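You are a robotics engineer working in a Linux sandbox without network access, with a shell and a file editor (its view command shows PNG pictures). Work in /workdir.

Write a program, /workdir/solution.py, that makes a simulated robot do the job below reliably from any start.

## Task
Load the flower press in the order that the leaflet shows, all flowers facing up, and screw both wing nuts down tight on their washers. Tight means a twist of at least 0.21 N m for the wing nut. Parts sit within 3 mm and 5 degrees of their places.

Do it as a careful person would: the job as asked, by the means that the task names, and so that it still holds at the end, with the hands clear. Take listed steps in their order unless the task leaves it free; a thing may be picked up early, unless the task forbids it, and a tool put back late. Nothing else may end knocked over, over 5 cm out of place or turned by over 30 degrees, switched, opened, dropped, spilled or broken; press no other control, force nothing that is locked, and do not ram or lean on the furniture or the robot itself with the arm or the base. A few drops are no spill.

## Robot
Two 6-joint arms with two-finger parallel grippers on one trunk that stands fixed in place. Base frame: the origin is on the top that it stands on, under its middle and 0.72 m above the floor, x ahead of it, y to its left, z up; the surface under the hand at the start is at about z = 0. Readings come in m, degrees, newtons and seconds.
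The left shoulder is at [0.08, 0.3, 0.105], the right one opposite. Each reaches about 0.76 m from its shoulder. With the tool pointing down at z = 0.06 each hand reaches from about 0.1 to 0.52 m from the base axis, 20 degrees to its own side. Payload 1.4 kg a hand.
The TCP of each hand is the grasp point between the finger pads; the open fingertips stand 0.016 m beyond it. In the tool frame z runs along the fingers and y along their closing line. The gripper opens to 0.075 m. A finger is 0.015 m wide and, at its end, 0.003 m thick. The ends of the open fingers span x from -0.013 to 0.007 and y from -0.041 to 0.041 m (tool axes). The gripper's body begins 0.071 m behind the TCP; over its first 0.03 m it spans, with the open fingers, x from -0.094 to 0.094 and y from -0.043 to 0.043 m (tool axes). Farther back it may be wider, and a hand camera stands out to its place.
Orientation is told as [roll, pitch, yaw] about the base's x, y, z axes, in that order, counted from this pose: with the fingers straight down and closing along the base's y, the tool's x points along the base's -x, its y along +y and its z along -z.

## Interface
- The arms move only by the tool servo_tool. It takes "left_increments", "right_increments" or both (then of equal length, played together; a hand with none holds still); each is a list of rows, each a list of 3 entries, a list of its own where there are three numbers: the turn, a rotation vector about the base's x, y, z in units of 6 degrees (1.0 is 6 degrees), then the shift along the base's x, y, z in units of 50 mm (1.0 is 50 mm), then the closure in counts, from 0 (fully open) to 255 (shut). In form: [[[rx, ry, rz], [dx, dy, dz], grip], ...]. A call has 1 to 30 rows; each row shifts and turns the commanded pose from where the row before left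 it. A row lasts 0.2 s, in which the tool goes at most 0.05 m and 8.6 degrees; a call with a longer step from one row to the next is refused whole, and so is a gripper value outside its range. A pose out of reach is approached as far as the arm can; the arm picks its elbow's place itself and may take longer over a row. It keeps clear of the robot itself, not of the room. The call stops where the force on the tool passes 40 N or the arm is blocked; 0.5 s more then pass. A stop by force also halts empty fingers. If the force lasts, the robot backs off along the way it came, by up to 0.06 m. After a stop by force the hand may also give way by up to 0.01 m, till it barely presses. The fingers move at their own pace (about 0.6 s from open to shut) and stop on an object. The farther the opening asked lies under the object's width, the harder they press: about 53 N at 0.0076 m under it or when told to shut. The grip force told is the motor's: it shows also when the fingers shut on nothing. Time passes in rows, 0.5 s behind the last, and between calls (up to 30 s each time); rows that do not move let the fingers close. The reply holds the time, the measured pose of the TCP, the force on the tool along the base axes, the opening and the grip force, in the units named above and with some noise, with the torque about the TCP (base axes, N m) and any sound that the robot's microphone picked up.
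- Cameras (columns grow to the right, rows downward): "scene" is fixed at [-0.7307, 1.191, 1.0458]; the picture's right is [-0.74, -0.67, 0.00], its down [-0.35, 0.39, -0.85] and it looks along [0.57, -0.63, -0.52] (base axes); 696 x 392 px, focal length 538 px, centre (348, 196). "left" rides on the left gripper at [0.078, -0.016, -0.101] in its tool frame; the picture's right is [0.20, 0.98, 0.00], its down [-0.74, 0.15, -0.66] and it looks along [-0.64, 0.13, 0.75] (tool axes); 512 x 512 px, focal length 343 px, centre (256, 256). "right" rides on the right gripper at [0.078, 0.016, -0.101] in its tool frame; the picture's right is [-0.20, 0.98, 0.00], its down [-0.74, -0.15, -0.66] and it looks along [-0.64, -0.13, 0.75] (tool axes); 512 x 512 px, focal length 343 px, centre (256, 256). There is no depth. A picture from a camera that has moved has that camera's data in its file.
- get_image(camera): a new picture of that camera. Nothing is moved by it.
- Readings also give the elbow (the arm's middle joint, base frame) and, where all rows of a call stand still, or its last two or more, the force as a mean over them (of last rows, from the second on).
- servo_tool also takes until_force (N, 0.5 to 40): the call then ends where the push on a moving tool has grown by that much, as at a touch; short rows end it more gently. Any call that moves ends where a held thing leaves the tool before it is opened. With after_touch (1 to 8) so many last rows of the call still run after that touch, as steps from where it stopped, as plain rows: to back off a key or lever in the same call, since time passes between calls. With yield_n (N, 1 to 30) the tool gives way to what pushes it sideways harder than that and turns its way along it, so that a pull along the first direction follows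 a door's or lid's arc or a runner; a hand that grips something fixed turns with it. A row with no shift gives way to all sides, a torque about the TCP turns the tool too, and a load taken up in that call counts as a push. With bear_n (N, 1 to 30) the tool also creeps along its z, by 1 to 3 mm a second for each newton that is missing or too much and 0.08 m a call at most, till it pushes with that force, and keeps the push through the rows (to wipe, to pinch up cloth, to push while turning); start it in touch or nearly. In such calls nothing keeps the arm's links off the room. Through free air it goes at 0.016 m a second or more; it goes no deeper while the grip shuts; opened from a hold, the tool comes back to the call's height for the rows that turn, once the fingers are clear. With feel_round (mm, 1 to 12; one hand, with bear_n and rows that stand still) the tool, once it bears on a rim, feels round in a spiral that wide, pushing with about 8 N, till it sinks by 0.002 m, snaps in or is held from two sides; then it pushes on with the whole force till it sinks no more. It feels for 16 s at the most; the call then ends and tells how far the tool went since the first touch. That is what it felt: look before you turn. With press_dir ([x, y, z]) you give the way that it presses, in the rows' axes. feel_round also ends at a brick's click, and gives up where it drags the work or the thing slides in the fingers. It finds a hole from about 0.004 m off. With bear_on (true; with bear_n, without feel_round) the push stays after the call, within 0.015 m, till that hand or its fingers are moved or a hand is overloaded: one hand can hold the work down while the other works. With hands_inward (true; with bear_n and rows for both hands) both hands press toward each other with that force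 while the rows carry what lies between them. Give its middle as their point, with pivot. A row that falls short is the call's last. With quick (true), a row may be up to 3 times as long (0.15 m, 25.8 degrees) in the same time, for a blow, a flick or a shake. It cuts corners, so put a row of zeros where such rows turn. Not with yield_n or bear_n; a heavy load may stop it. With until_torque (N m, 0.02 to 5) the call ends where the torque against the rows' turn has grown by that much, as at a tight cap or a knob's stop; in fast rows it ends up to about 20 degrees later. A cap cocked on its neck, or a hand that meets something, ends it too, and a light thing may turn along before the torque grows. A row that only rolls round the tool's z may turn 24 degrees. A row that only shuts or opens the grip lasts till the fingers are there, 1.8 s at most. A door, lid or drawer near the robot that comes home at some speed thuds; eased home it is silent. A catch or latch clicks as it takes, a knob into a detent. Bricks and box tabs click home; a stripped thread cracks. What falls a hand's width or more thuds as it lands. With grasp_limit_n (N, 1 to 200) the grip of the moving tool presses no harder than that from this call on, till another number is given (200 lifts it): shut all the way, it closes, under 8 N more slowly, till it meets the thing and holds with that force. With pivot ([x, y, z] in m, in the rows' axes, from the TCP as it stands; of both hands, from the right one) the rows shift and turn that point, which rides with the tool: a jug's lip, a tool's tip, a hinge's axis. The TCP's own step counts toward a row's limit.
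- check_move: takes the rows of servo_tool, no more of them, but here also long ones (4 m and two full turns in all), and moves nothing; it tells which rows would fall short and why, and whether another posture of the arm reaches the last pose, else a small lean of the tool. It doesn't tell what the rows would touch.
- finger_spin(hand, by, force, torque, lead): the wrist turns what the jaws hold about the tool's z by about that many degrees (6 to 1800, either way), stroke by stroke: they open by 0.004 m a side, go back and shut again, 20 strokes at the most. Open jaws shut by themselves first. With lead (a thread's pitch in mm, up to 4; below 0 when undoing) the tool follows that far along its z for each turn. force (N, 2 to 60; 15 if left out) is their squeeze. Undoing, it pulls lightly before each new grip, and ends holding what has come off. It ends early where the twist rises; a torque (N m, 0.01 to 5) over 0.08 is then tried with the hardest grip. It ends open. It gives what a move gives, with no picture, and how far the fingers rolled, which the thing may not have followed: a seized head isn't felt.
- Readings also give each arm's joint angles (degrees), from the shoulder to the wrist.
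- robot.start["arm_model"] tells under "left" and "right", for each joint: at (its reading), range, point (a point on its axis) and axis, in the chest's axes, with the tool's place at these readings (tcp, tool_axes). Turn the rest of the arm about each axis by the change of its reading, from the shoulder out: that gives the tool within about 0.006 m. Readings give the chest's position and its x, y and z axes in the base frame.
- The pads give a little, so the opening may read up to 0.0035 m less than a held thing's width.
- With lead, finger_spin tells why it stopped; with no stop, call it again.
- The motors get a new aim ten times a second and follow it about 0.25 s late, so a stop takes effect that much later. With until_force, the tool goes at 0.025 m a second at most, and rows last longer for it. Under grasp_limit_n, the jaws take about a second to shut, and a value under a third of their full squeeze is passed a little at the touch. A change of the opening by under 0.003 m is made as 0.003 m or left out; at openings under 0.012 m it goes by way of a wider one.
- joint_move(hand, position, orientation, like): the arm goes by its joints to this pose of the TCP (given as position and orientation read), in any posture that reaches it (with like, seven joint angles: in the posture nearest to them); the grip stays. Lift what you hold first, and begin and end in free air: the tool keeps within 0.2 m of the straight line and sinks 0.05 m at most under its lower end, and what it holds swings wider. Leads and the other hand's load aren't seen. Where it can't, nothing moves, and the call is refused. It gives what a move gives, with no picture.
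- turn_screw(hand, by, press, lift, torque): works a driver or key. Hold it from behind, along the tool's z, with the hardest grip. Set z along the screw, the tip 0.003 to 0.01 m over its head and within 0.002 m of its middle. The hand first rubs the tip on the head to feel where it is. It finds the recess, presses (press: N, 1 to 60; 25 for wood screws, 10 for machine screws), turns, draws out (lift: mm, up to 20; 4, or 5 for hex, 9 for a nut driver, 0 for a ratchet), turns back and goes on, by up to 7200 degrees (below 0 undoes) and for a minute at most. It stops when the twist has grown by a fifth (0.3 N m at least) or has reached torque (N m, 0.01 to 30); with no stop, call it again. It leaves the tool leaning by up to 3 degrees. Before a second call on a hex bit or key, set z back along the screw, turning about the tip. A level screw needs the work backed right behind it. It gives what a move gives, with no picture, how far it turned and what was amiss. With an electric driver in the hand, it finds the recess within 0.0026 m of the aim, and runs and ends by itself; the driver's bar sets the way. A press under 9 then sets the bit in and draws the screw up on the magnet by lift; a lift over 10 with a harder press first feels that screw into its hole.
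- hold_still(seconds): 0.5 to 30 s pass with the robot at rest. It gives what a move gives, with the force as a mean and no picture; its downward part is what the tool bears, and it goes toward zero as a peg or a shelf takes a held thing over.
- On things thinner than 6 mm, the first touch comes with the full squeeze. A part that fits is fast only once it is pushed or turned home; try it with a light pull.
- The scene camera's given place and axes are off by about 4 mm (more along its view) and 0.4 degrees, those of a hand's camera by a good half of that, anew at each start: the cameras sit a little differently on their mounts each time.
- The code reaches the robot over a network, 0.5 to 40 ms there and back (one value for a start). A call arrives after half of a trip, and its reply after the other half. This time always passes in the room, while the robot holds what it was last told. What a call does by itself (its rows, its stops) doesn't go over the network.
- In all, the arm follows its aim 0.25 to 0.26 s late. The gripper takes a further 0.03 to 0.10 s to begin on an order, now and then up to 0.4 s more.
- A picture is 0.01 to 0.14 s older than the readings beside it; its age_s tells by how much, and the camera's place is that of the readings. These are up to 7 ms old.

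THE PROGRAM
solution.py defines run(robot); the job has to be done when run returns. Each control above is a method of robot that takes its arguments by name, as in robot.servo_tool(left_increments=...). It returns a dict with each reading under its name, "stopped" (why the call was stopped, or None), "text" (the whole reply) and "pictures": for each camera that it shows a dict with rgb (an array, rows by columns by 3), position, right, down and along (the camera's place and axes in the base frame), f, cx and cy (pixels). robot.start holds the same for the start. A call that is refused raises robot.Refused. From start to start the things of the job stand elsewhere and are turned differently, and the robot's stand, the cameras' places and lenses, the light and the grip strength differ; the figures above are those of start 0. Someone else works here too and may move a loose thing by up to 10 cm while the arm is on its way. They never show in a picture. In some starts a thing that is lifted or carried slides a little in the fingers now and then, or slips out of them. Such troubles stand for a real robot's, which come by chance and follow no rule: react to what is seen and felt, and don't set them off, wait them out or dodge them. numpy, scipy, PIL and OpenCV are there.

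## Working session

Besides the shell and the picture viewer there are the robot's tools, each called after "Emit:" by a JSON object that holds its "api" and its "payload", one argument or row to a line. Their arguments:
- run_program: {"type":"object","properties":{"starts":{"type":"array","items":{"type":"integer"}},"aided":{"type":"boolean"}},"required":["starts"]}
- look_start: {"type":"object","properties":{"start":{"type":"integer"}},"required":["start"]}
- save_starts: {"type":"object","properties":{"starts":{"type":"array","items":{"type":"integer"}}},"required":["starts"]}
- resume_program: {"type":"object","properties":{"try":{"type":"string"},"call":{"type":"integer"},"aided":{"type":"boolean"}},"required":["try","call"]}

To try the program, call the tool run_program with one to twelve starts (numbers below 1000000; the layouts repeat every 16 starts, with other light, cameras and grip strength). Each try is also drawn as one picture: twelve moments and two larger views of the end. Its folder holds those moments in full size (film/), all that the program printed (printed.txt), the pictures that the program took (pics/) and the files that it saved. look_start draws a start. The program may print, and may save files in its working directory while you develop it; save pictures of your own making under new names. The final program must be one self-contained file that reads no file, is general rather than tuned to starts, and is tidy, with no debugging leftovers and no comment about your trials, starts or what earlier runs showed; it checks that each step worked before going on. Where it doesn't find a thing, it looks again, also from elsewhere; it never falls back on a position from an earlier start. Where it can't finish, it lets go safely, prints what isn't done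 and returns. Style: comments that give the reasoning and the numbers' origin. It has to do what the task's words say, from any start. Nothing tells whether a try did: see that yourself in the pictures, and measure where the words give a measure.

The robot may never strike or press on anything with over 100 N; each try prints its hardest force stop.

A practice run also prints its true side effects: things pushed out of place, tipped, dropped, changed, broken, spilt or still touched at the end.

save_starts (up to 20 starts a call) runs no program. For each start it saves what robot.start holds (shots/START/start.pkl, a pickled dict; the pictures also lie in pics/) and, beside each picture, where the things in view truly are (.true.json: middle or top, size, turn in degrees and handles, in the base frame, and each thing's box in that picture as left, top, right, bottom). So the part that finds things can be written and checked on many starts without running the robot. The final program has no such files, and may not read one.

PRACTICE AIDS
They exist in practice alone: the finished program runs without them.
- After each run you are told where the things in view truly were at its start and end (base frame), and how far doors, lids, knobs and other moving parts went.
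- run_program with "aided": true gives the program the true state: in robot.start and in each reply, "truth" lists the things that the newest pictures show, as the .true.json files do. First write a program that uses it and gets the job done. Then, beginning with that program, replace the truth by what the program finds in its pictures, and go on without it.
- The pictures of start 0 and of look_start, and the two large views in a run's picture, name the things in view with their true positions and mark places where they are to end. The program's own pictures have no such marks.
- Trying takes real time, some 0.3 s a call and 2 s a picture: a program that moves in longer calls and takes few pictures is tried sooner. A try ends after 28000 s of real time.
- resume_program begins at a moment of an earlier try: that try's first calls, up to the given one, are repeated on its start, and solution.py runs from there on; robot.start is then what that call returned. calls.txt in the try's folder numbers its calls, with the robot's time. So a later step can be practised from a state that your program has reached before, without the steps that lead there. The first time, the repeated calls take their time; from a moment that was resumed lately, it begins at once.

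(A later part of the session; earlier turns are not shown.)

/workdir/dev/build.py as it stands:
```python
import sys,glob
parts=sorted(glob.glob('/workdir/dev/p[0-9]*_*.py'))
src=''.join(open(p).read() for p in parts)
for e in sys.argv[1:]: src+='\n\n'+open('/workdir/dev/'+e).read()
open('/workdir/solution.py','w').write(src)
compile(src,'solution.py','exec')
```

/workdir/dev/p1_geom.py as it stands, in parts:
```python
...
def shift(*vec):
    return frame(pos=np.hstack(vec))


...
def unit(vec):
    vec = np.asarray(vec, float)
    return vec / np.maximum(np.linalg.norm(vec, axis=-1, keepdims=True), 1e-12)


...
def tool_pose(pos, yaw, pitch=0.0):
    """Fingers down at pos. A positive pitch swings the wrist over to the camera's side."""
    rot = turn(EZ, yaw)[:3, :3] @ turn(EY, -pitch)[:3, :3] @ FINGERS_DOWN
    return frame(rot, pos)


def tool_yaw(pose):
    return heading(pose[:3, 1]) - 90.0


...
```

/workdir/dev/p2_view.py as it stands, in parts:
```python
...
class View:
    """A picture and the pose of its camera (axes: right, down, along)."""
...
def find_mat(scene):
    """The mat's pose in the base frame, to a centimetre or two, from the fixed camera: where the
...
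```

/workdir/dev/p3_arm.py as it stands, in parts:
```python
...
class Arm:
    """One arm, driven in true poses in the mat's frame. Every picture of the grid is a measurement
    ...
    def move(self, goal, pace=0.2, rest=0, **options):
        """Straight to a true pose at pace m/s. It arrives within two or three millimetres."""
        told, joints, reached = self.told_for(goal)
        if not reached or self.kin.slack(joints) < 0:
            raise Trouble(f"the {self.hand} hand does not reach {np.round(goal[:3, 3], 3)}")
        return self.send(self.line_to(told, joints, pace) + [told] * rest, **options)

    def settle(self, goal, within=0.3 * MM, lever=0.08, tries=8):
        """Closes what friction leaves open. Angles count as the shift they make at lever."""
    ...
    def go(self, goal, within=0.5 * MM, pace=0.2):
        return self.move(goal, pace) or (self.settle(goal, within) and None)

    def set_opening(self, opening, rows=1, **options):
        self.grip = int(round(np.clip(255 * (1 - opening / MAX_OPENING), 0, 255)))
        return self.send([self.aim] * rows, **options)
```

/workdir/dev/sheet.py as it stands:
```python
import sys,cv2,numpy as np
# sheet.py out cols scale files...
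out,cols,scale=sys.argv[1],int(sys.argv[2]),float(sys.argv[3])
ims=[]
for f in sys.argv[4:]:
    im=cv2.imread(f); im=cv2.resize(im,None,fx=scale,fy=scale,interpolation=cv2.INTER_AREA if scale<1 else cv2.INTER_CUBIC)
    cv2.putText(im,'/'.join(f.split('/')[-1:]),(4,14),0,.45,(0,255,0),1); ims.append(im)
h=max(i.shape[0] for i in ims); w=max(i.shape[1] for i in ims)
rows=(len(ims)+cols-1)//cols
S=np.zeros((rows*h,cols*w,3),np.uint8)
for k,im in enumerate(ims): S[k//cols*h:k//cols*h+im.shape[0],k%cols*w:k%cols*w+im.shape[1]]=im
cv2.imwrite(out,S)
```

Emit:
{"api": "run_program", "payload": {
  "starts": [8,3]
}}

```text
start 8: the program ran to its end; ended at 167 s after 85 calls; force stops 0; side effects: none; picture: runs/007_start8/film.png
truly, at the start (base frame, m): corrugated card pad middle [0.275, 0.195, 0.017], turned 0.0 degrees; flower blotter middle [0.275, -0.177, 0.016], turned 0.0 degrees; corrugated card pad middle [0.275, 0.277, 0.017], turned 0.0 degrees; flower blotter middle [0.275, -0.259, 0.016], turned 0.0 degrees; corrugated card pad middle [0.275, 0.359, 0.017], turned 0.0 degrees; flower blotter middle [0.275, -0.095, 0.016], turned 0.0 degrees; corrugated card pad middle [0.275, 0.441, 0.017], turned 0.0 degrees; flower press lid middle [0.275, -0.34, 0.02], turned 0.0 degrees; flower press base middle [0.275, 0.05, 0.033], turned -90.0 degrees; project board middle [0.275, 0.05, 0.008], turned -90.0 degrees; leaflet middle [0.513, 0.103, 0.273], turned -90.0 degrees; filled resin mould middle [0.7, 0.33, 0.146], turned 90.0 degrees; yellow t-shirt middle [0.14, 0.64, 0.032], its own corners (two of the hem, then the upper outer ends) [[0.144, 0.561, 0.001], [0.141, 0.633, 0.001], [0.244, 0.679, 0.001], [0.065, 0.579, 0.001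]], the middle of its top edge [0.165, 0.734, 0.002], 21% lying open; round gift tag middle [0.715, -0.332, 0.154], turned 90.0 degrees; dish of teal paint middle [0.71, 0.44, 0.148], turned 90.0 degrees
truly, at the end (base frame, m): corrugated card pad middle [0.275, 0.195, 0.017], turned 0.0 degrees; flower blotter middle [0.275, -0.177, 0.016], turned 0.0 degrees; corrugated card pad middle [0.275, 0.277, 0.017], turned 0.0 degrees; flower blotter middle [0.275, -0.259, 0.016], turned 0.0 degrees; corrugated card pad middle [0.275, 0.359, 0.017], turned 0.0 degrees; flower blotter middle [0.275, -0.095, 0.016], turned 0.0 degrees; corrugated card pad middle [0.275, 0.441, 0.017], turned 0.0 degrees; flower press lid middle [0.275, -0.34, 0.02], turned 0.0 degrees; flower press base middle [0.275, 0.05, 0.033], turned -90.0 degrees; project board middle [0.275, 0.05, 0.008], turned -90.0 degrees; leaflet middle [0.513, 0.103, 0.273], turned -90.0 degrees; round gift tag middle [0.715, -0.332, 0.154], turned 90.0 degrees
[[-148.0, 173.0], [-88.0, 118.00000000000001], [2.0, 175.0], [-88.0, 88.0], [2.0, 178.0], [-118.00000000000001, 118.00000000000001]]
up [-0.   -0.01 -0.21  0.22  0.   -0.  ]
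a 1.29/0.55 1.61/0.16 0.81/0.22 0.77/0.17 0.49/0.24 [ 0.19  0.28 -0.22 -0.05  0.34  0.61] creep [ 0.   0.1 -0.1] down [-0.07 -0.23  0.02] [ 1.38  0.61 -4.65]
a 1.85/0.81 0.62/0.15 0.42/0.08 0.65/0.10 1.13/0.10 [ 0.06  0.27 -0.25  0.02  0.57  0.64] creep [ 0.  -0.2 -0.6] down [-0.06  0.04 -0.02] [-0.01  0.49 -4.85]
a 2.44/0.53 1.55/0.21 1.33/0.24 1.36/0.09 1.58/0.05 [0.12 0.14 0.16 0.51 0.16 0.58] creep [-0.1  0.3 -0.5] down [-0.03 -0.1  -0.04] [ 1.27 -0.86 -4.35]
b 0.75/0.60 0.98/0.22 0.71/0.16 1.24/0.08 0.58/0.50 [ 0.05 -0.15  0.3   0.34  0.27  0.55] creep [ 0.   0.1 -0.1] down [0.02 0.11 0.49] [-0.86 -0.14 -5.25]
b 2.20/0.75 0.86/0.16 1.08/0.37 0.34/0.12 0.57/0.29 [-0.03  0.5  -0.37 -0.05  0.25  0.66] creep [ 0.   0.  -0.2] down [-0.18  0.1  -0.04] [ 0.17 -0.03 -4.5 ]
b 1.91/0.52 0.52/0.17 1.97/0.11 1.21/0.19 0.89/0.26 [ 0.21  0.18 -0.15  0.07  0.08  0.72] creep [ 0.   0.  -0.1] down [-0.11 -0.23  0.  ] [-0.35  0.5  -5.73]
c 1.20/0.60 0.97/0.21 0.90/0.19 0.59/0.36 0.42/0.33 [ 0.11  0.11 -0.    0.15  0.29  0.64] creep [ 0.   0.  -0.1] down [-0.09  0.   -0.27] [ 0.42  0.17 -4.8 ]
c 1.85/0.53 1.20/0.13 1.41/0.38 1.67/0.27 1.19/0.37 [ 0.21  0.43 -0.45 -0.13  0.31  0.63] creep [0.1 0.  0. ] down [ 0.11  0.29 -0.18] [ 0.98  0.16 -5.08]
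c 3.91/0.59 1.21/0.23 0.09/0.08 0.26/0.12 1.08/0.24 [ 0.12  0.83 -1.16 -0.35  0.26  0.66] creep [ 0.   0.  -0.1] down [-0.05 -0.01  0.13] [-0.25 -1.02 -5.31]
d 4.24/0.77 1.36/0.29 1.25/0.16 0.44/0.33 0.58/0.39 [ 0.29  1.18 -1.43 -0.57  0.46  0.83] creep [ 0.   0.  -0.1] down [-0.18  0.24  0.15] [-0.04  0.28 -4.45]
d 5.16/0.68 0.97/0.20 0.69/0.11 0.65/0.30 0.58/0.27 [ 0.49  1.19 -1.32 -0.32  0.5   0.92] creep [0. 0. 0.] down [ 0.07  0.2  -0.18] [-0.5   0.14 -5.48]
d 5.11/0.56 1.61/0.14 0.92/0.21 1.01/0.28 0.67/0.38 [ 0.56  1.03 -1.53 -0.6   0.39  0.95] creep [ 0.  -0.1 -0.4] down [ 0.07 -0.17  0.09] [-0.11  0.21 -4.53]

start 3: the program ran to its end; ended at 168 s after 85 calls; force stops 0; side effects: none; picture: runs/007_start3/film.png
truly, at the start (base frame, m): corrugated card pad middle [0.275, 0.195, 0.017], turned 0.0 degrees; flower blotter middle [0.275, -0.177, 0.016], turned 0.0 degrees; corrugated card pad middle [0.275, 0.277, 0.017], turned 0.0 degrees; flower blotter middle [0.275, -0.259, 0.016], turned 0.0 degrees; corrugated card pad middle [0.275, 0.359, 0.017], turned 0.0 degrees; flower blotter middle [0.275, -0.095, 0.016], turned 0.0 degrees; corrugated card pad middle [0.275, 0.441, 0.017], turned 0.0 degrees; flower press lid middle [0.275, -0.34, 0.02], turned 0.0 degrees; wing nut middle [0.067, 0.118, 0.005], turned -119.0 degrees; flower press base middle [0.275, 0.05, 0.033], turned -90.0 degrees; project board middle [0.275, 0.05, 0.008], turned -90.0 degrees; leaflet middle [0.529, 0.102, 0.273], turned -96.0 degrees; filled resin mould middle [0.7, 0.33, 0.146], turned 90.0 degrees; yellow t-shirt middle [0.14, 0.64, 0.032], its own corners (two of the hem, then the upper outer ends) [[0.144, 0.561, 0.001], [0.141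, 0.633, 0.001], [0.244, 0.679, 0.001], [0.065, 0.579, 0.001]], the middle of its top edge [0.165, 0.734, 0.002], 21% lying open; round gift tag middle [0.715, -0.332, 0.154], turned 90.0 degrees; dish of teal paint middle [0.71, 0.44, 0.148], turned 90.0 degrees
truly, at the end (base frame, m): corrugated card pad middle [0.275, 0.195, 0.017], turned 0.0 degrees; flower blotter middle [0.275, -0.177, 0.016], turned 0.0 degrees; corrugated card pad middle [0.275, 0.277, 0.017], turned 0.0 degrees; flower blotter middle [0.275, -0.259, 0.016], turned 0.0 degrees; corrugated card pad middle [0.275, 0.359, 0.017], turned 0.0 degrees; flower blotter middle [0.275, -0.095, 0.016], turned 0.0 degrees; corrugated card pad middle [0.275, 0.441, 0.017], turned 0.0 degrees; flower press lid middle [0.275, -0.34, 0.02], turned 0.0 degrees; wing nut middle [0.067, 0.118, 0.005], turned -119.0 degrees; flower press base middle [0.275, 0.05, 0.033], turned -90.0 degrees; project board middle [0.275, 0.05, 0.008], turned -90.0 degrees; leaflet middle [0.529, 0.102, 0.273], turned -96.0 degrees; round gift tag middle [0.715, -0.332, 0.154], turned 90.0 degrees
[[-148.0, 173.0], [-88.0, 118.00000000000001], [2.0, 175.0], [-88.0, 88.0], [2.0, 178.0], [-118.00000000000001, 118.00000000000001]]
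up [ 0.   -0.01 -0.21  0.22 -0.    0.  ]
a 2.73/0.70 1.18/0.38 0.90/0.18 1.07/0.41 0.89/0.27 [0.11 0.42 0.03 0.18 0.19 0.73] creep [ 0.   0.  -0.2] down [0.12 0.09 0.12] [ 0.33 -0.27 -4.87]
a 1.24/0.60 1.05/0.29 0.91/0.23 0.62/0.11 0.47/0.19 [ 0.22  0.13 -0.04  0.13  0.47  0.6 ] creep [ 0.   0.  -0.1] down [0.13 0.17 0.17] [-0.75  1.22 -5.97]
a 1.90/0.78 1.24/0.39 1.13/0.18 1.18/0.27 1.73/0.25 [0.1  0.23 0.03 0.18 0.17 0.86] creep [-0.1  0.1  0. ] down [ 0.06  0.13 -0.35] [ 0.82 -0.54 -6.97]
b 1.04/0.54 0.81/0.22 0.60/0.31 1.75/0.16 1.78/0.22 [-0.06  0.12 -0.06  0.03  0.2   0.44] creep [ 0.1  0.1 -0.1] down [-0.29 -0.07 -0.  ] [ 0.2   0.29 -2.97]
b 1.97/0.62 1.19/0.25 1.10/0.16 1.53/0.40 1.05/0.29 [ 0.33  0.15 -0.17 -0.07  0.21  0.91] creep [ 0.1 -0.1 -0.1] down [-0.19 -0.18 -0.22] [-0.67 -0.01 -5.22]
b 1.13/0.75 1.07/0.46 1.48/0.32 1.06/0.30 1.24/0.55 [ 0.07  0.12 -0.23 -0.36 -0.06  0.78] creep [0.2 0.  0. ] down [-0.01  0.49 -0.37] [-0.89  0.43 -4.35]
c 1.93/0.76 1.88/0.10 0.88/0.15 1.43/0.56 1.74/0.29 [ 0.15 -0.14 -0.3  -0.31  0.61  0.58] creep [0. 0. 0.] down [ 0.    0.13 -0.18] [ 0.77  1.2  -5.12]
c 0.81/0.60 1.54/0.23 0.57/0.30 1.42/0.18 0.70/0.17 [ 0.11  0.16 -0.37 -0.33  0.28  0.63] creep [0.1 0.  0. ] down [-0.1   0.02  0.12] [ 0.04  0.18 -3.4 ]
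c 1.43/0.75 1.21/0.29 1.35/0.29 0.46/0.09 0.16/0.29 [-0.09  0.14 -0.31 -0.31  0.38  0.54] creep [ 0.   0.  -0.1] down [-0.16  0.01 -0.26] [ 0.81 -0.1  -4.23]
d 2.90/0.76 0.47/0.26 1.09/0.24 0.31/0.23 1.12/0.49 [-0.06  0.38 -0.9  -0.55  0.53  0.48] creep [ 0.   0.1 -0.1] down [-0.19  0.37  0.05] [-0.08  0.81 -5.87]
d 2.53/0.68 1.13/0.20 0.48/0.27 0.72/0.37 1.03/0.51 [ 0.05  0.12 -0.64 -0.37  0.51  0.47] creep [ 0.   0.  -0.1] down [ 0.46 -0.09  0.03] [ 0.36 -0.54 -6.8 ]
d 1.63/0.49 1.22/0.13 0.95/0.35 0.84/0.18 1.08/0.28 [-0.07 -0.06 -0.15 -0.03  0.35  0.22] creep [ 0.   0.1 -0.1] down [-0.23  0.27 -0.11] [ 0.15  0.44 -5.05]
```

```bash
cd /workdir/dev
cat > e4.py <<'E'
import pickle
np.set_printoptions(linewidth=200,suppress=True,precision=2)
def show(t): return np.r_[np.degrees(t[:3]),t[3:]*1e3]
def run(robot):
    mat=find_mat(View(robot.start['pictures']['scene']))
    L,R=Arm(robot,'left',mat),Arm(robot,'right',mat)
    log=[]
    def look(a,tag=''):
        v=a.look(); print(len(log),a.hand,tag,v.fixed,show(getattr(a,'surprise',np.zeros(6))),'z',round(v.tool[2,3]*1e3,1),a.opening,a.squeeze,a.force); log.append((tag,a.hand,v.rgb.astype(np.uint8),v.f,v.centre,v.pose,v.tool,L.pose,R.pose,L.opening)); pickle.dump(log,open('log.pkl','wb')); return v
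    def spy(a,target,dist,yaw,pitch,pixel=(256,110)):
        T=tool_pose((0,0,0),yaw,pitch); C=T@a.camera
        ray=unit(C[:3,:3]@np.r_[(np.array(pixel)-256)/343,1])
        return shift(np.array(target)-dist*ray-C[:3,3])@T
    for p,y,pi in [((-.05,.2,.13),0,0),((-.04,.1,.12),-45,0),((0,.03,.12),-90,0),((-.04,.03,.10),-130,0),((-.06,0,.11),-30,15),((0,.0,.10),-90,-15)]:
        L.move(tool_pose(p,y,pi),rest=1); look(L)
    for p,y,pi in [((-.05,-.3,.13),0,0),((-.04,-.2,.12),45,0),((0,-.15,.12),90,0),((-.04,-.15,.10),130,0),((-.06,-.15,.11),30,15),((0,-.2,.10),90,-15)]:
        R.move(tool_pose(p,y,pi),rest=1); look(R)
    L.move(tool_pose((-.05,.02,.06),0))
    R.move(spy(R,(-.05,.02,.07),.22,90,50,(256,150)),rest=2)
    for y in (0,-45,-90):
        L.move(tool_pose((-.05,.02,.075),y),rest=2); look(L); look(R,'fingers')
    L.set_opening(0); look(R,'fingers'); look(L,'shut')
    R.move(tool_pose((-.05,-.25,.13),45))
    L.set_opening(.064)
    L.move(tool_pose((-.02,.227,.1),0),rest=2); look(L)
    L.go(tool_pose((-.02,.227,.05),0)); look(L)
    g=tool_pose((-.02,.227,.029),0); L.move(g,.05); print(L.settle(g,.0005)); look(L,'down')
    L.set_opening(0,grasp_limit_n=8); look(L,'gripped')
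    L.move(tool_pose((-.02,.227,.09),0),.1,rest=1); look(L,'lifted')
    L.move(tool_pose((0,.02,.09),-90),rest=1); look(L,'over')
    g=tool_pose((0,.02,.074),-90); L.move(g,.05); print(L.settle(g,.0005)); look(L,'close')
    for z in (.070,.064,.05,.035):
        L.move(tool_pose((0,.02,z),-90),.03,rest=1); look(L,'z%g'%z)
    L.set_opening(.064); look(L,'open')
    L.move(tool_pose((0,.02,.1),-90),rest=1); look(L,'up')
E
python3 build.py e4.py
```

```text
(no output)
```

Emit:
{"api": "run_program", "payload": {
  "starts": [8]
}}

```text
start 8: the program ran to its end; ended at 134 s after 95 calls; force stops 0; side effects: none; picture: runs/008_start8/film.png
truly, at the start (base frame, m): corrugated card pad middle [0.275, 0.195, 0.017], turned 0.0 degrees; flower blotter middle [0.275, -0.177, 0.016], turned 0.0 degrees; corrugated card pad middle [0.275, 0.277, 0.017], turned 0.0 degrees; flower blotter middle [0.275, -0.259, 0.016], turned 0.0 degrees; corrugated card pad middle [0.275, 0.359, 0.017], turned 0.0 degrees; flower blotter middle [0.275, -0.095, 0.016], turned 0.0 degrees; corrugated card pad middle [0.275, 0.441, 0.017], turned 0.0 degrees; flower press lid middle [0.275, -0.34, 0.02], turned 0.0 degrees; flower press base middle [0.275, 0.05, 0.033], turned -90.0 degrees; project board middle [0.275, 0.05, 0.008], turned -90.0 degrees; leaflet middle [0.513, 0.103, 0.273], turned -90.0 degrees; filled resin mould middle [0.7, 0.33, 0.146], turned 90.0 degrees; yellow t-shirt middle [0.14, 0.64, 0.032], its own corners (two of the hem, then the upper outer ends) [[0.144, 0.561, 0.001], [0.141, 0.633, 0.001], [0.244, 0.679, 0.001], [0.065, 0.579, 0.001]], the middle of its top edge [0.165, 0.734, 0.002], 21% lying open; round gift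 tag middle [0.715, -0.332, 0.154], turned 90.0 degrees; dish of teal paint middle [0.71, 0.44, 0.148], turned 90.0 degrees
truly, at the end (base frame, m): corrugated card pad middle [0.23, 0.123, 0.017], turned 0.0 degrees; flower blotter middle [0.269, -0.233, 0.016], turned 0.0 degrees; corrugated card pad middle [0.267, 0.161, 0.017], turned 0.0 degrees; flower blotter middle [0.269, -0.315, 0.016], turned 0.0 degrees; corrugated card pad middle [0.263, 0.311, 0.017], turned 21.0 degrees; flower blotter middle [0.269, -0.151, 0.016], turned 0.0 degrees; corrugated card pad middle [0.265, 0.391, 0.017], turned 6.0 degrees; flower press lid middle [0.27, -0.396, 0.02], turned 0.0 degrees; washer middle [0.183, -0.031, 0.017], turned -90.0 degrees; washer middle [0.183, -0.081, 0.017], turned -90.0 degrees; wing nut middle [0.117, -0.044, 0.005], turned 38.0 degrees; wing nut middle [0.079, 0.08, 0.005], turned 93.0 degrees; flower press base middle [0.268, -0.005, 0.033], turned -89.0 degrees; project board middle [0.268, -0.006, 0.008], turned -90.0 degrees; leaflet middle [0.513, 0.103, 0.273], turned -90.0 degrees; leaflet middle [0.037, -0.403, -0.187], turned -90.0 degrees
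0.7 0.0749 0.1 [-4.3  7.6 -1.9]
6 right  True [-1.27 -2.46 -1.65 -4.15 -2.93 -7.84] z 124.6 0.0749 0.0 [ 4.  -0.7  2. ]
7 right  True [-0.01  0.07  0.09 -1.92 -0.71 -1.24] z 121.0 0.0749 0.1 [-4.7 -1.5 -2.3]
8 right  True [-0.05 -0.    0.02  0.11 -0.42  0.2 ] z 121.3 0.0749 0.1 [-4.7 -1.6 -3. ]
9 right  True [ 0.04 -0.02 -0.01  0.09  0.08 -0.2 ] z 121.5 0.0749 0.1 [-3.5 -1.2 -2.2]
10 right  True [ 0.   -0.07 -0.01 -0.32  0.1  -0.19] z 121.5 0.0749 0.0 [-3.1 -2.2 -2.6]
11 right  True [-0.01  0.06 -0.    0.23  0.04  0.02] z 121.5 0.0749 0.1 [-4.  -1.9 -1.9]
12 left  True [ 0.23  0.2  -0.04  0.99 -0.83  0.69] z 73.2 0.0749 0.1 [ 0.7  1.  -4. ]
13 right fingers True [-0.21 -0.28 -0.24 -0.15  1.84 -0.46] z 115.0 0.0749 0.2 [-1.3 -2.1  1.4]
14 left  True [-0.02 -0.    0.06  0.57  0.37 -0.14] z 75.4 0.0749 0.1 [-2.2  4.1 -1. ]
15 right fingers True [ 0.02 -0.03  0.01 -0.11 -0.15  0.01] z 114.8 0.0749 0.2 [-1.3 -2.1  1.4]
16 left  True [ 0.02 -0.03 -0.04 -0.21 -0.1  -0.1 ] z 75.4 0.0749 0.2 [-1.8  2.8 -1.2]
17 right fingers True [-0.05 -0.03 -0.   -0.07  0.23 -0.15] z 114.5 0.0749 0.2 [-1.3 -2.1  1.4]
18 right fingers True [ 0.05 -0.01 -0.   -0.06 -0.13  0.04] z 114.6 0.0749 0.2 [-1.3 -2.1  1.4]
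19 left shut True [-0.02  0.11 -0.07 -0.04  0.28  0.22] z 75.5 0.0 37.7 [-0.2  0.9  0.4]
20 left  True [ 0.38  0.44 -0.04  1.34 -0.69 -0.73] z 98.1 0.0643 0.1 [-1.9 -0.8 -2.7]
21 left  True [-0.4   0.19 -0.12 -0.26  1.18  0.82] z 51.1 0.0643 0.1 [-4.1 -0.9 -1.5]
0.055441982561284645
22 left down True [ 0.93  0.08 -0.12  5.75 -1.24  1.09] z 39.9 0.063 0.0 [ 4.  11.6 11. ]
23 left gripped True [-0.71 -0.09 -0.25  1.34 -1.37 -1.4 ] z 31.5 0.0 14.9 [ 2.8 -0.9  0.4]
24 left lifted False [-0.71 -0.09 -0.25  1.34 -1.37 -1.4 ] z 68.8 0.0 15.0 [ 3.4 -1.1  1.4]
25 left over True [ 0.72  0.66 -0.43  5.92 -1.43  0.2 ] z 71.8 0.0 14.7 [-3.9 15.7 -0.7]
0.011700409583941621
26 left close True [ 0.01  0.14 -0.2   6.98 -2.78 -0.53] z 73.8 0.0 15.0 [ 4.5 -4.3  1.3]
27 left z0.07 True [ 0.05  0.11 -0.35  6.48 -3.55 -0.43] z 52.5 0.0 14.2 [ 4.4 -4.1  0.5]
28 left z0.064 True [-0.08 -0.1   0.09  0.11  0.03  0.65] z 48.0 0.0 14.4 [-5.1  4.6 -0.2]
29 left z0.05 True [0.05 0.11 0.04 0.2  0.49 0.01] z 36.4 0.0 14.0 [ 1.9 -2.   6.2]
30 left z0.035 True [-0.9  -0.47  0.29  2.14  0.11  5.78] z 35.9 0.0 15.0 [ 3.5  2.5 27.2]
31 left open True [-0.32 -0.4  -0.09  0.44 -1.31  0.81] z 37.1 0.0634 0.0 [ 2.1 -1.7 26.6]
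32 left up True [ 0.48  0.49  0.01  3.65 -2.09 -4.32] z 82.1 0.064 0.1 [ 3.1 -2.3 -2.4]
```

View /workdir/runs/008_start8/film.png

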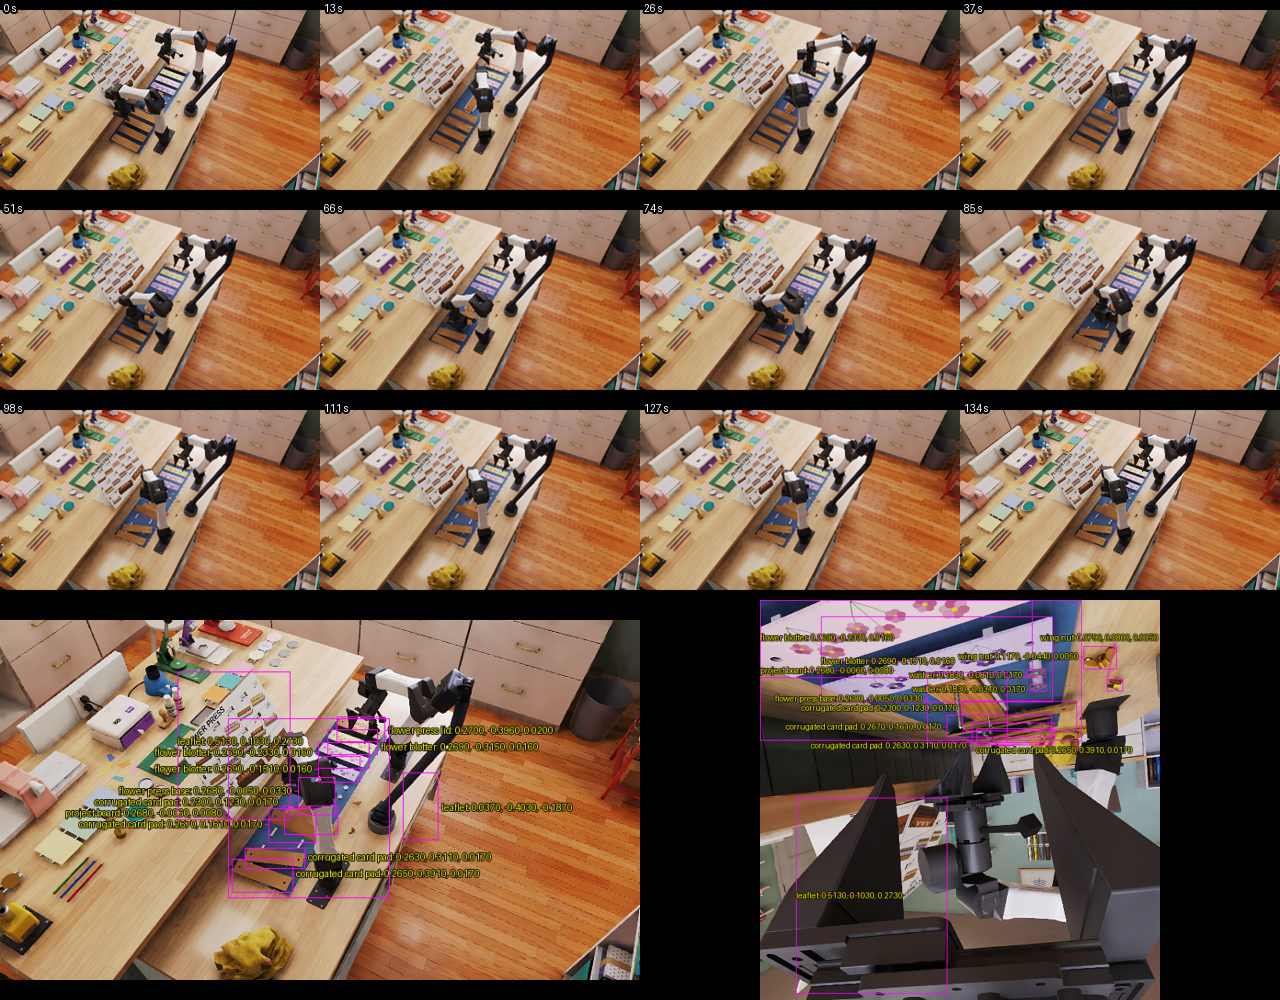

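```bash
cd /workdir; head -8 runs/008_start8/printed.txt; cut -c1-150 runs/008_start8/calls.txt | sed -n '36,75p'; python3 dev/sheet.py /tmp/s.png 4 .75 $(ls runs/008_start8/pics/*t.png | sed -n '15,26p')
```

```text
0 left  True [ -0.8    4.51   6.64   7.1  -13.9    7.38] z 132.4 0.0749 0.0 [ 4.4 -0.6  2.6]
1 left  True [-0.05  0.07 -0.02 -5.06  2.8  -0.58] z 119.0 0.0749 0.1 [-3.1  3.7 -3.2]
2 left  True [ 0.13  0.03  0.11  1.07 -1.03  1.28] z 121.0 0.0749 0.0 [-0.3  0.4 -0.8]
3 left  True [-0.23  0.21  0.06 -0.39 -0.36 -1.05] z 99.8 0.0749 0.0 [ 2.6 -5.3  1.8]
4 left  True [-0.03  0.31 -0.14 -0.21  0.73  0.88] z 110.8 0.0749 0.0 [ 2.7 -5.6  2.8]
5 left  True [-0.09  0.01  0.23  1.96  0.84 -0.39] z 100.7 0.0749 0.1 [-4.3  7.6 -1.9]
6 right  True [-1.27 -2.46 -1.65 -4.15 -2.93 -7.84] z 124.6 0.0749 0.0 [ 4.  -0.7  2. ]
7 right  True [-0.01  0.07  0.09 -1.92 -0.71 -1.24] z 121.0 0.0749 0.1 [-4.7 -1.5 -2.3]
36 30.7 s get_image
37 30.7 s get_image
38 31.9 s servo_tool
39 31.9 s get_image
40 31.9 s get_image
41 35.0 s servo_tool
42 35.8 s servo_tool
43 36.9 s servo_tool
44 40.4 s servo_tool
45 40.4 s get_image
46 41.5 s servo_tool
47 44.6 s servo_tool
48 45.6 s servo_tool
49 47.1 s servo_tool
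50 48.8 s servo_tool
51 50.5 s servo_tool
52 52.2 s servo_tool
53 54.5 s servo_tool
54 57.1 s servo_tool
55 57.1 s get_image
56 61.2 s servo_tool
57 61.9 s servo_tool
58 66.0 s servo_tool
59 67.4 s servo_tool
60 70.9 s servo_tool
61 74.2 s servo_tool
62 75.9 s servo_tool
63 79.2 s servo_tool
64 82.9 s servo_tool
65 84.8 s servo_tool
66 84.9 s get_image
67 88.8 s servo_tool
68 88.8 s get_image
69 93.2 s servo_tool
70 93.9 s servo_tool
71 93.9 s get_image
72 97.2 s servo_tool
73 97.2 s get_image
74 98.4 s servo_tool
75 102.3 s servo_tool
```

View /tmp/s.png

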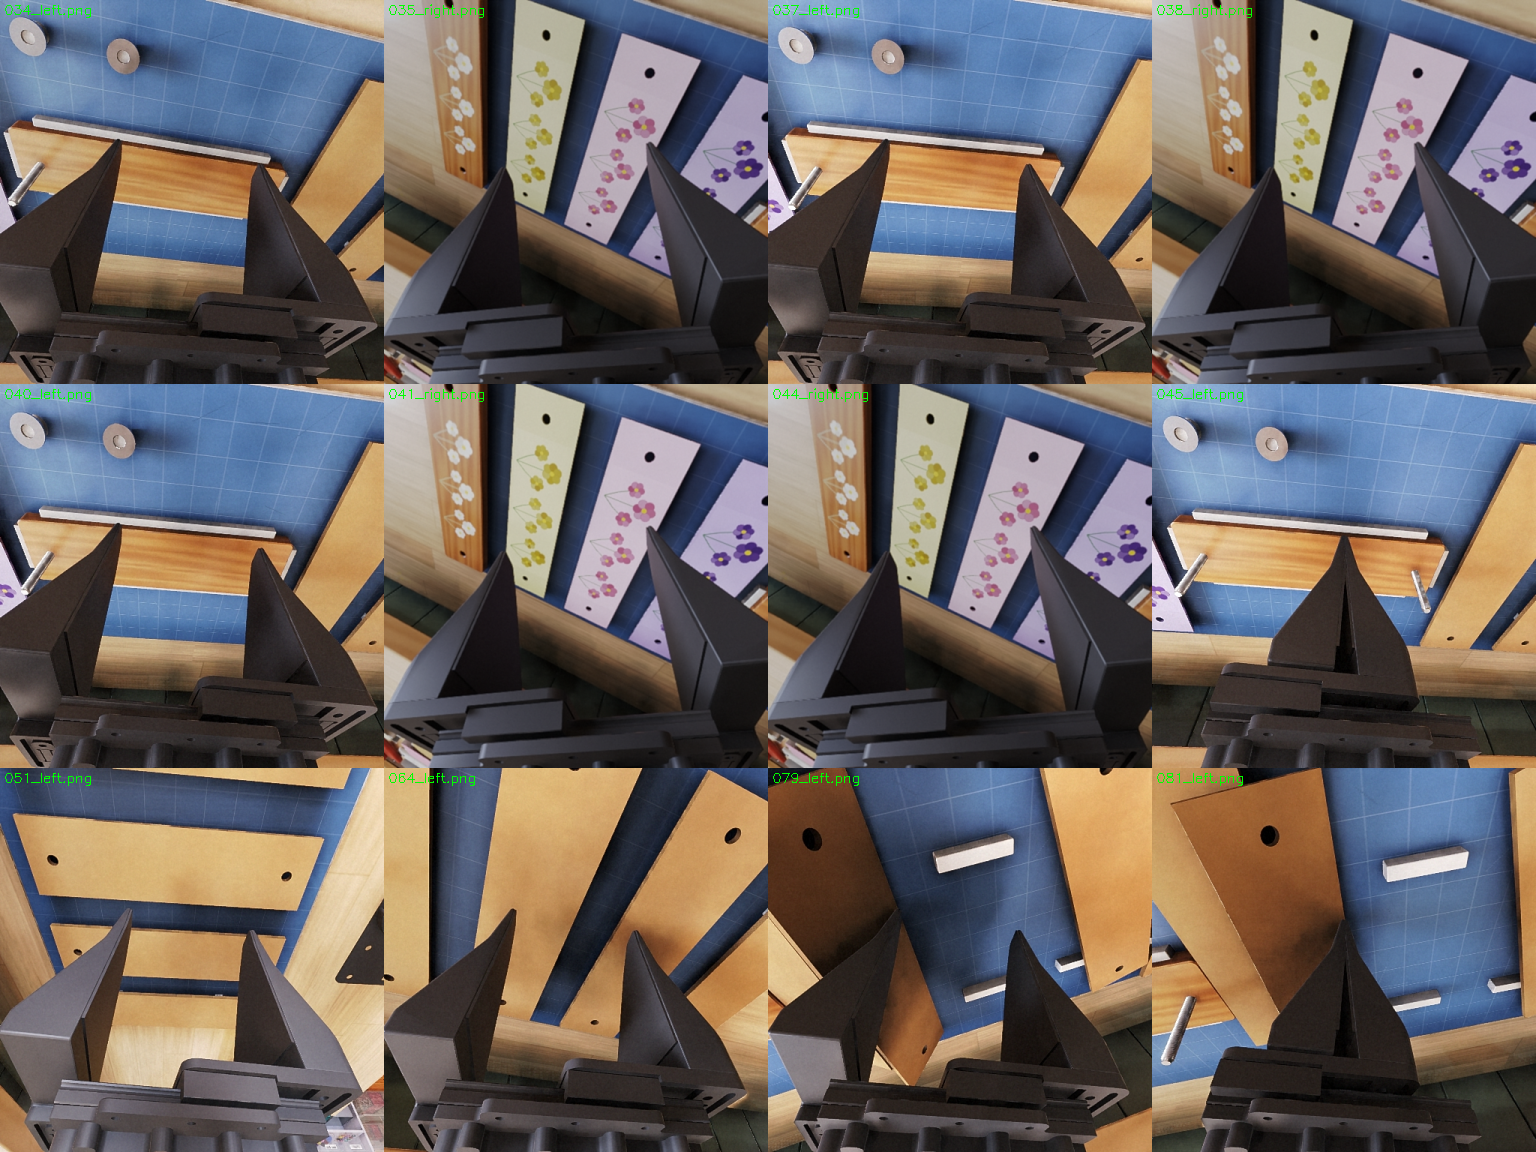

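```bash
cd /workdir/dev; cat > dbg.py <<'E'
import pickle
np.set_printoptions(linewidth=200,suppress=True,precision=2)
def show(t): return np.r_[np.degrees(t[:3]),t[3:]*1e3]
class Spy:
    def __init__(s,robot): s.r=robot; s.start=robot.start; s.Refused=robot.Refused; s.f=open('replies.txt','w'); s.n=0
    def __getattr__(s,name):
        fn=getattr(s.r,name)
        def call(**k):
            r=fn(**k); s.n+=1
            a={x:(np.round(np.sum([np.r_[np.array(w[0])*6,np.array(w[1])*50] for w in y],0),2).tolist(),len(y),y[-1][2]) if x.endswith('increments') else y for x,y in k.items()}
            s.f.write('#%d %s %s\n   stopped=%r %s\n'%(s.n,name,a,r.get('stopped'),r['text'].replace('\n',' | ') if name!='get_image' else '')); s.f.flush()
            return r
        return call
LOG=[]
def look(a,tag=''):
    v=a.look(); print(len(LOG),a.hand[0],tag,v.fixed,show(getattr(a,'surprise',np.zeros(6))),'at',v.tool[:3,3]*1e3,round(tool_yaw(v.tool),1),a.opening,a.squeeze,a.force)
    LOG.append(dict(tag=tag,hand=a.hand,rgb=v.rgb.astype(np.uint8),f=v.f,centre=v.centre,pose=v.pose,tool=v.tool,opening=a.opening,poses={h:b.pose for h,b in ARMS.items()})); pickle.dump(LOG,open('log.pkl','wb')); return v
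def spy(a,target,dist,yaw,pitch,pixel=(256,110)):
    T=tool_pose((0,0,0),yaw,pitch); C=T@a.camera
    ray=unit(C[:3,:3]@np.r_[(np.array(pixel)-256)/343,1])
    return shift(np.array(target)-dist*ray-C[:3,3])@T
ARMS={}
def begin(robot,hands='lr'):
    robot=Spy(robot)
    mat=find_mat(View(robot.start['pictures']['scene']))
    L,R=Arm(robot,'left',mat),Arm(robot,'right',mat); ARMS.update(left=L,right=R)
    if 'l' in hands:
      for p,y,pi in [((-.05,.2,.13),0,0),((-.04,.1,.12),-45,0),((0,.03,.12),-90,0),((-.04,.03,.10),-130,0),((-.06,0,.11),-30,15),((0,.0,.10),-90,-15)]:
        L.move(tool_pose(p,y,pi),rest=1); look(L)
    if 'r' in hands:
      for p,y,pi in [((-.05,-.3,.13),0,0),((-.04,-.2,.12),45,0),((0,-.15,.12),90,0),((-.04,-.15,.10),130,0),((-.06,-.15,.11),30,15),((0,-.2,.10),90,-15)]:
        R.move(tool_pose(p,y,pi),rest=1); look(R)
    return robot,L,R
E
cat > e4.py <<'E'
def run(robot):
    robot,L,R=begin(robot)
    L.move(tool_pose((-.05,.02,.09),0)); look(L)
    R.move(spy(R,(-.05,.02,.07),.22,90,50,(256,150)),rest=2); look(R)
    L.move(tool_pose((-.05,.02,.09),-45),rest=2); look(L)
E
python3 build.py dbg.py e4.py
```

```text
(no output)
```

Emit:
{"api": "run_program", "payload": {
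  "starts": [8]
}}

```text
start 8: the program ran to its end; ended at 29 s after 32 calls; force stops 0; side effects: none; picture: runs/009_start8/film.png
truly, at the start (base frame, m): corrugated card pad middle [0.275, 0.195, 0.017], turned 0.0 degrees; flower blotter middle [0.275, -0.177, 0.016], turned 0.0 degrees; corrugated card pad middle [0.275, 0.277, 0.017], turned 0.0 degrees; flower blotter middle [0.275, -0.259, 0.016], turned 0.0 degrees; corrugated card pad middle [0.275, 0.359, 0.017], turned 0.0 degrees; flower blotter middle [0.275, -0.095, 0.016], turned 0.0 degrees; corrugated card pad middle [0.275, 0.441, 0.017], turned 0.0 degrees; flower press lid middle [0.275, -0.34, 0.02], turned 0.0 degrees; flower press base middle [0.275, 0.05, 0.033], turned -90.0 degrees; project board middle [0.275, 0.05, 0.008], turned -90.0 degrees; leaflet middle [0.513, 0.103, 0.273], turned -90.0 degrees; filled resin mould middle [0.7, 0.33, 0.146], turned 90.0 degrees; yellow t-shirt middle [0.14, 0.64, 0.032], its own corners (two of the hem, then the upper outer ends) [[0.144, 0.561, 0.001], [0.141, 0.633, 0.001], [0.244, 0.679, 0.001], [0.065, 0.579, 0.001]], the middle of its top edge [0.165, 0.734, 0.002], 21% lying open; round gift tag middle [0.715, -0.332, 0.154], turned 90.0 degrees; dish of teal paint middle [0.71, 0.44, 0.148], turned 90.0 degrees
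truly, at the end (base frame, m): corrugated card pad middle [0.275, 0.195, 0.017], turned 0.0 degrees; flower blotter middle [0.275, -0.177, 0.016], turned 0.0 degrees; corrugated card pad middle [0.275, 0.277, 0.017], turned 0.0 degrees; flower blotter middle [0.275, -0.259, 0.016], turned 0.0 degrees; corrugated card pad middle [0.275, 0.359, 0.017], turned 0.0 degrees; flower blotter middle [0.275, -0.095, 0.016], turned 0.0 degrees; corrugated card pad middle [0.275, 0.441, 0.017], turned 0.0 degrees; flower press lid middle [0.275, -0.34, 0.02], turned 0.0 degrees; washer middle [0.19, 0.025, 0.017], turned -90.0 degrees; washer middle [0.19, -0.025, 0.017], turned -90.0 degrees; flower press base middle [0.275, 0.05, 0.033], turned -90.0 degrees; project board middle [0.275, 0.05, 0.008], turned -90.0 degrees; leaflet middle [0.513, 0.103, 0.273], turned -90.0 degrees
0 l  True [ -0.81   4.53   6.64   7.18 -13.86   7.41] at [-52.22 193.48 132.45] 5.8 0.0749 0.0 [ 4.4 -0.6  2.6]
1 l  True [-0.08  0.1  -0.04 -4.96  2.78 -0.53] at [-45.68 103.03 119.25] -44.5 0.0749 0.1 [ 0.2  0.3 -0.2]
2 l  True [ 0.08 -0.03  0.19  0.73 -0.76  1.28] at [ -1.13  29.37 121.16] -89.1 0.0749 0.0 [-3.8  5.8 -3.5]
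3 l  True [-0.24  0.23  0.02  0.02 -0.48 -1.29] at [-40.45  30.45  99.52] -129.4 0.0749 0.0 [ 3.4 -5.3  1.8]
4 l  True [-0.01  0.26 -0.01  0.3   0.65  0.77] at [-60.86   0.89 110.29] -31.1 0.0749 0.0 [ 3.1 -5.5  2.7]
5 l  True [-0.08 -0.02  0.21  1.2   0.2  -0.51] at [  1.61  -0.98 100.59] -89.0 0.0749 0.1 [-4.4  7.5 -1.9]
6 r  True [-1.25 -2.45 -1.66 -4.09 -2.87 -7.79] at [ -47.59 -307.88  124.56] -1.4 0.0749 0.0 [ 3.7 -0.5  1.9]
7 r  True [-0.03  0.07  0.12 -1.79 -1.09 -1.25] at [ -45.93 -251.57  120.88] 22.6 0.0749 0.0 [-3.4 -4.4 -1.8]
8 r  True [-0.01 -0.05 -0.    0.21  0.18 -0.01] at [ -45.36 -251.72  120.9 ] 23.4 0.0749 0.1 [-0.7  0.1 -1.3]
9 r  True [-0.01  0.03  0.01  0.17  0.03  0.03] at [ -45.26 -251.6   120.91] 23.5 0.0749 0.0 [-0.4 -1.1 -1.1]
10 r  True [-0.01 -0.07  0.01 -0.34  0.09 -0.1 ] at [ -45.4  -251.53  120.94] 23.5 0.0749 0.1 [-1.  -0.7 -0.6]
11 r  True [ 0.02  0.08 -0.01  0.3  -0.18  0.13] at [ -45.29 -251.54  120.97] 23.5 0.0749 0.2 [-0.3 -0.4 -1. ]
12 l  True [ 0.3   0.25 -0.39 -0.01 -0.2   0.64] at [-51.19  22.83  90.66] -1.9 0.0749 0.1 [ 3.8 -4.6  1.2]
13 r  True [-0.18 -0.36 -0.18 -0.69  1.57 -1.22] at [ -48.45 -233.44  115.6 ] 25.9 0.0749 0.0 [-2.8 -4.6 -1.2]
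14 l  True [-0.09 -0.08  0.31  0.28  0.05  0.13] at [-49.19  20.6   91.42] -5.8 0.0749 0.1 [-2.8  6.5 -2.7]
```

```bash
cd /workdir; grep -v -A0 get_image runs/009_start8/replies.txt | grep -v 'stopped=None $' | grep -v '^--' | sed -n '11,16p;25,40p' | cut -c1-900
```

```text
#11 servo_tool {'left_increments': ([31.41, 13.13, -58.87, 61.48, -1.49, -15.72], 11, 0)}
   stopped=None time_s: 15.6 | left_position: [0.2801, 0.0292, 0.1015] | left_orientation: [2.0, 12.4, -95.6] | left_force: [-4.4, 7.5, -1.9] | left_wrist_torque: [-0.06, -0.03, 0.07] | left_gripper_width: 0.0749 | left_finger_force: 0.1 | left_joint angles: [59.3, 33.2, 0.0, 70.3, 85.4, 98.9, -35.8] | left_elbow: [0.144, 0.159, 0.326] | right_position: [0.3089, -0.2968, 0.1302] | right_orientation: [0.4, -0.5, -0.4] | right_force: [0.5, 0.3, -0.1] | right_wrist_torque: [0.0, -0.02, -0.03] | right_gripper_width: 0.0749 | right_finger_force: 0.1 | right_joint angles: [0.3, 4.0, 0.0, 99.2, 76.3, 89.6, 0.7] | right_elbow: [0.0991, -0.3002, 0.3681] | left joints allow a turn about the tool's z of: [80.0, -160.0] | chest position: [0.0, -0.0, 0.1051] | chest axes: [[1.0, 0.0, 0.0], [0.0, 1.0, 0.0], [0.0, 0.0, 1.0]]
#13 servo_tool {'right_increments': ([-0.41, 1.35, 0.44, -84.75, 36.99, -2.08], 5, 0)}
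   stopped=None time_s: 17.2 | left_position: [0.2804, 0.0293, 0.1014] | left_orientation: [1.9, 12.4, -95.7] | left_force: [-4.0, 7.4, -2.3] | left_wrist_torque: [-0.07, 0.0, 0.08] | left_gripper_width: 0.0749 | left_finger_force: 0.2 | left_joint angles: [59.3, 33.2, 0.0, 70.2, 85.5, 98.9, -36.0] | left_elbow: [0.144, 0.159, 0.326] | right_position: [0.2272, -0.26, 0.1265] | right_orientation: [0.4, 0.5, 0.4] | right_force: [3.7, -0.5, 1.9] | right_wrist_torque: [0.05, -0.05, 0.05] | right_gripper_width: 0.0749 | right_finger_force: 0.0 | right_joint angles: [10.4, -12.2, 0.0, 115.2, 77.4, 89.5, 10.0] | right_elbow: [0.0252, -0.306, 0.3628] | right joints allow a turn about the tool's z of: [110.0, -140.0] | chest position: [0.0, -0.0, 0.1051] | chest axes: [[1.0, 0.0, 0.0], [0.0, 1.0, 0.0], [0.0, 0.0, 1.0]]
#15 servo_tool {'right_increments': ([1.87, 2.56, 46.7, 9.17, 103.22, -6.51], 8, 0)}
   stopped=None time_s: 18.6 | left_position: [0.2804, 0.0293, 0.1014] | left_orientation: [1.9, 12.4, -95.7] | left_force: [-3.3, 6.0, -2.1] | left_wrist_torque: [-0.09, 0.04, 0.09] | left_gripper_width: 0.0749 | left_finger_force: 0.1 | left_joint angles: [59.3, 33.2, 0.0, 70.2, 85.5, 98.9, -36.0] | left_elbow: [0.144, 0.1581, 0.3261] | right_position: [0.2278, -0.206, 0.1243] | right_orientation: [0.8, 2.5, 24.4] | right_force: [-3.4, -4.4, -1.8] | right_wrist_torque: [-0.06, 0.04, -0.05] | right_gripper_width: 0.0749 | right_finger_force: 0.0 | right_joint angles: [27.7, -5.6, 0.0, 110.6, 77.5, 89.0, 3.3] | right_elbow: [0.055, -0.303, 0.3679] | right hand out of reach, approached as far as the arm can: row 4 (row 4: the arm would meet the other arm; short by 0.004 m and 2.0 degrees) | right joints allow a turn about the tool's z of: [110.0, 0.0] | chest position: [0.0, -0.0, 0.1051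]
#24 servo_tool {'right_increments': ([-24.07, 16.27, 59.52, 60.17, -49.53, -8.14], 11, 0)}
   stopped=None time_s: 22.6 | left_position: [0.2805, 0.0291, 0.1014] | left_orientation: [1.9, 12.4, -95.7] | left_force: [-2.6, 5.1, -1.8] | left_wrist_torque: [-0.11, 0.01, 0.1] | left_gripper_width: 0.0749 | left_finger_force: 0.0 | left_joint angles: [59.3, 33.2, 0.0, 70.2, 85.5, 98.9, -36.0] | left_elbow: [0.144, 0.1581, 0.3261] | right_position: [0.2281, -0.206, 0.1244] | right_orientation: [0.9, 2.4, 25.3] | right_force: [-0.3, -0.4, -1.0] | right_wrist_torque: [-0.1, 0.02, -0.02] | right_gripper_width: 0.0749 | right_finger_force: 0.2 | right_joint angles: [27.7, -5.6, 0.0, 110.6, 77.4, 89.0, 2.4] | right_elbow: [0.055, -0.303, 0.3679] | right hand out of reach, approached as far as the arm can: row 1 (row 1: the arm would meet the other arm; short by 0.004 m and 4.0 degrees) | right joints allow a turn about the tool's z of: [110.0, 0.0] | chest position: [0.0, -0.0, 0.1051] |
#26 servo_tool {'left_increments': ([-17.15, -8.65, 89.65, -53.59, 24.65, -9.07], 13, 0)}
   stopped=None time_s: 25.8 | left_position: [0.2258, 0.0588, 0.0905] | left_orientation: [-0.7, -3.3, -7.8] | left_force: [3.8, -4.6, 1.2] | left_wrist_torque: [0.08, 0.01, -0.08] | left_gripper_width: 0.0749 | left_finger_force: 0.1 | left_joint angles: [50.7, 9.0, 0.0, 102.1, 65.9, 91.8, 42.8] | left_elbow: [0.0989, 0.2519, 0.3661] | right_position: [0.2282, -0.2059, 0.1244] | right_orientation: [1.0, 2.3, 25.3] | right_force: [-1.4, -0.8, -1.5] | right_wrist_torque: [-0.07, 0.02, -0.04] | right_gripper_width: 0.0749 | right_finger_force: 0.1 | right_joint angles: [27.7, -5.6, 0.0, 110.6, 77.4, 88.9, 2.4] | right_elbow: [0.055, -0.303, 0.3679] | left joints allow a turn about the tool's z of: [170.0, -70.0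] | chest position: [0.0, -0.0, 0.1051] | chest axes: [[1.0, 0.0, 0.0], [0.0, 1.0, 0.0], [0.0, 0.0, 1.0]]
#28 servo_tool {'right_increments': ([-234.56, 0.43, 8.36, -39.51, 112.6, 21.14], 30, 0)}
   stopped=None time_s: 27.1 | left_position: [0.2259, 0.0569, 0.091] | left_orientation: [-1.1, -3.7, -7.0] | left_force: [0.7, -1.1, -0.9] | left_wrist_torque: [0.03, 0.02, -0.06] | left_gripper_width: 0.0749 | left_finger_force: 0.1 | left_joint angles: [50.8, 8.8, 0.0, 102.3, 65.4, 91.8, 43.7] | left_elbow: [0.0981, 0.253, 0.3659] | right_position: [0.2256, -0.1901, 0.1228] | right_orientation: [-19.0, 11.8, 24.7] | right_force: [-3.3, -3.7, -2.0] | right_wrist_torque: [0.1, -0.01, 0.04] | right_gripper_width: 0.0749 | right_finger_force: 0.1 | right_joint angles: [42.0, 7.7, 0.0, 102.4, 86.8, 104.7, 17.5] | right_elbow: [0.101, -0.2631, 0.3671] | right hand out of reach, approached as far as the arm can: row 4 (row 4: joint 4 at its end (1 is at the shoulder); short by 0.003 m and 4.0 degrees) | right joints allow a turn about the tool's z of: [20.0, 0.0] | chest position: [0.0, -0.
#29 servo_tool {'right_increments': ([-59.64, 0.11, 2.13, -10.05, 28.63, 5.37], 10, 0)}
   stopped=None time_s: 27.8 | left_position: [0.2259, 0.0568, 0.091] | left_orientation: [-1.1, -3.7, -7.0] | left_force: [1.8, -1.3, -0.6] | left_wrist_torque: [0.06, -0.02, -0.07] | left_gripper_width: 0.0749 | left_finger_force: 0.1 | left_joint angles: [50.8, 8.8, 0.0, 102.3, 65.4, 91.8, 43.7] | left_elbow: [0.0981, 0.253, 0.3659] | right_position: [0.2256, -0.1918, 0.1234] | right_orientation: [-19.9, 12.1, 24.4] | right_force: [-2.8, -4.6, -1.2] | right_wrist_torque: [0.09, 0.01, 0.04] | right_gripper_width: 0.0749 | right_finger_force: 0.0 | right_joint angles: [42.1, 7.9, 0.0, 102.3, 87.3, 105.3, 18.0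] | right_elbow: [0.1019, -0.2618, 0.367] | right hand out of reach, approached as far as the arm can: row 1 (row 1: joint 4 at its end (1 is at the shoulder); short by 0.005 m and 8.0 degrees) | right joints allow a turn about the tool's z of: [20.0, 0.0] | chest position: [0.0, -0
#31 servo_tool {'left_increments': ([2.54, -1.7, -45.08, 2.29, -3.07, -0.39], 9, 0)}
   stopped=None time_s: 28.8 | left_position: [0.2271, 0.0552, 0.0913] | left_orientation: [-0.9, -3.9, -12.4] | left_force: [-2.8, 6.5, -2.7] | left_wrist_torque: [0.05, -0.05, 0.05] | left_gripper_width: 0.0749 | left_finger_force: 0.1 | left_joint angles: [51.3, 9.6, 0.0, 101.4, 65.4, 91.7, 38.9] | left_elbow: [0.1002, 0.25, 0.3649] | left hand out of reach, approached as far as the arm can: row 2 (row 2: the arm would meet the other arm; short by 0.001 m and 4.0 degrees) | right_position: [0.2256, -0.1919, 0.1235] | right_orientation: [-19.9, 12.1, 24.4] | right_force: [-3.2, -3.9, -2.0] | right_wrist_torque: [0.13, -0.01, -0.02] | right_gripper_width: 0.0749 | right_finger_force: 0.0 | right_joint angles: [42.1, 7.9, 0.0, 102.3, 87.3, 105.3, 18.0] | right_elbow: [0.1019, -0.2618, 0.367] | left joints allow a turn about the tool's z of: [0.0, -80.0] | chest position: [0.0, -0.0, 0.10
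```

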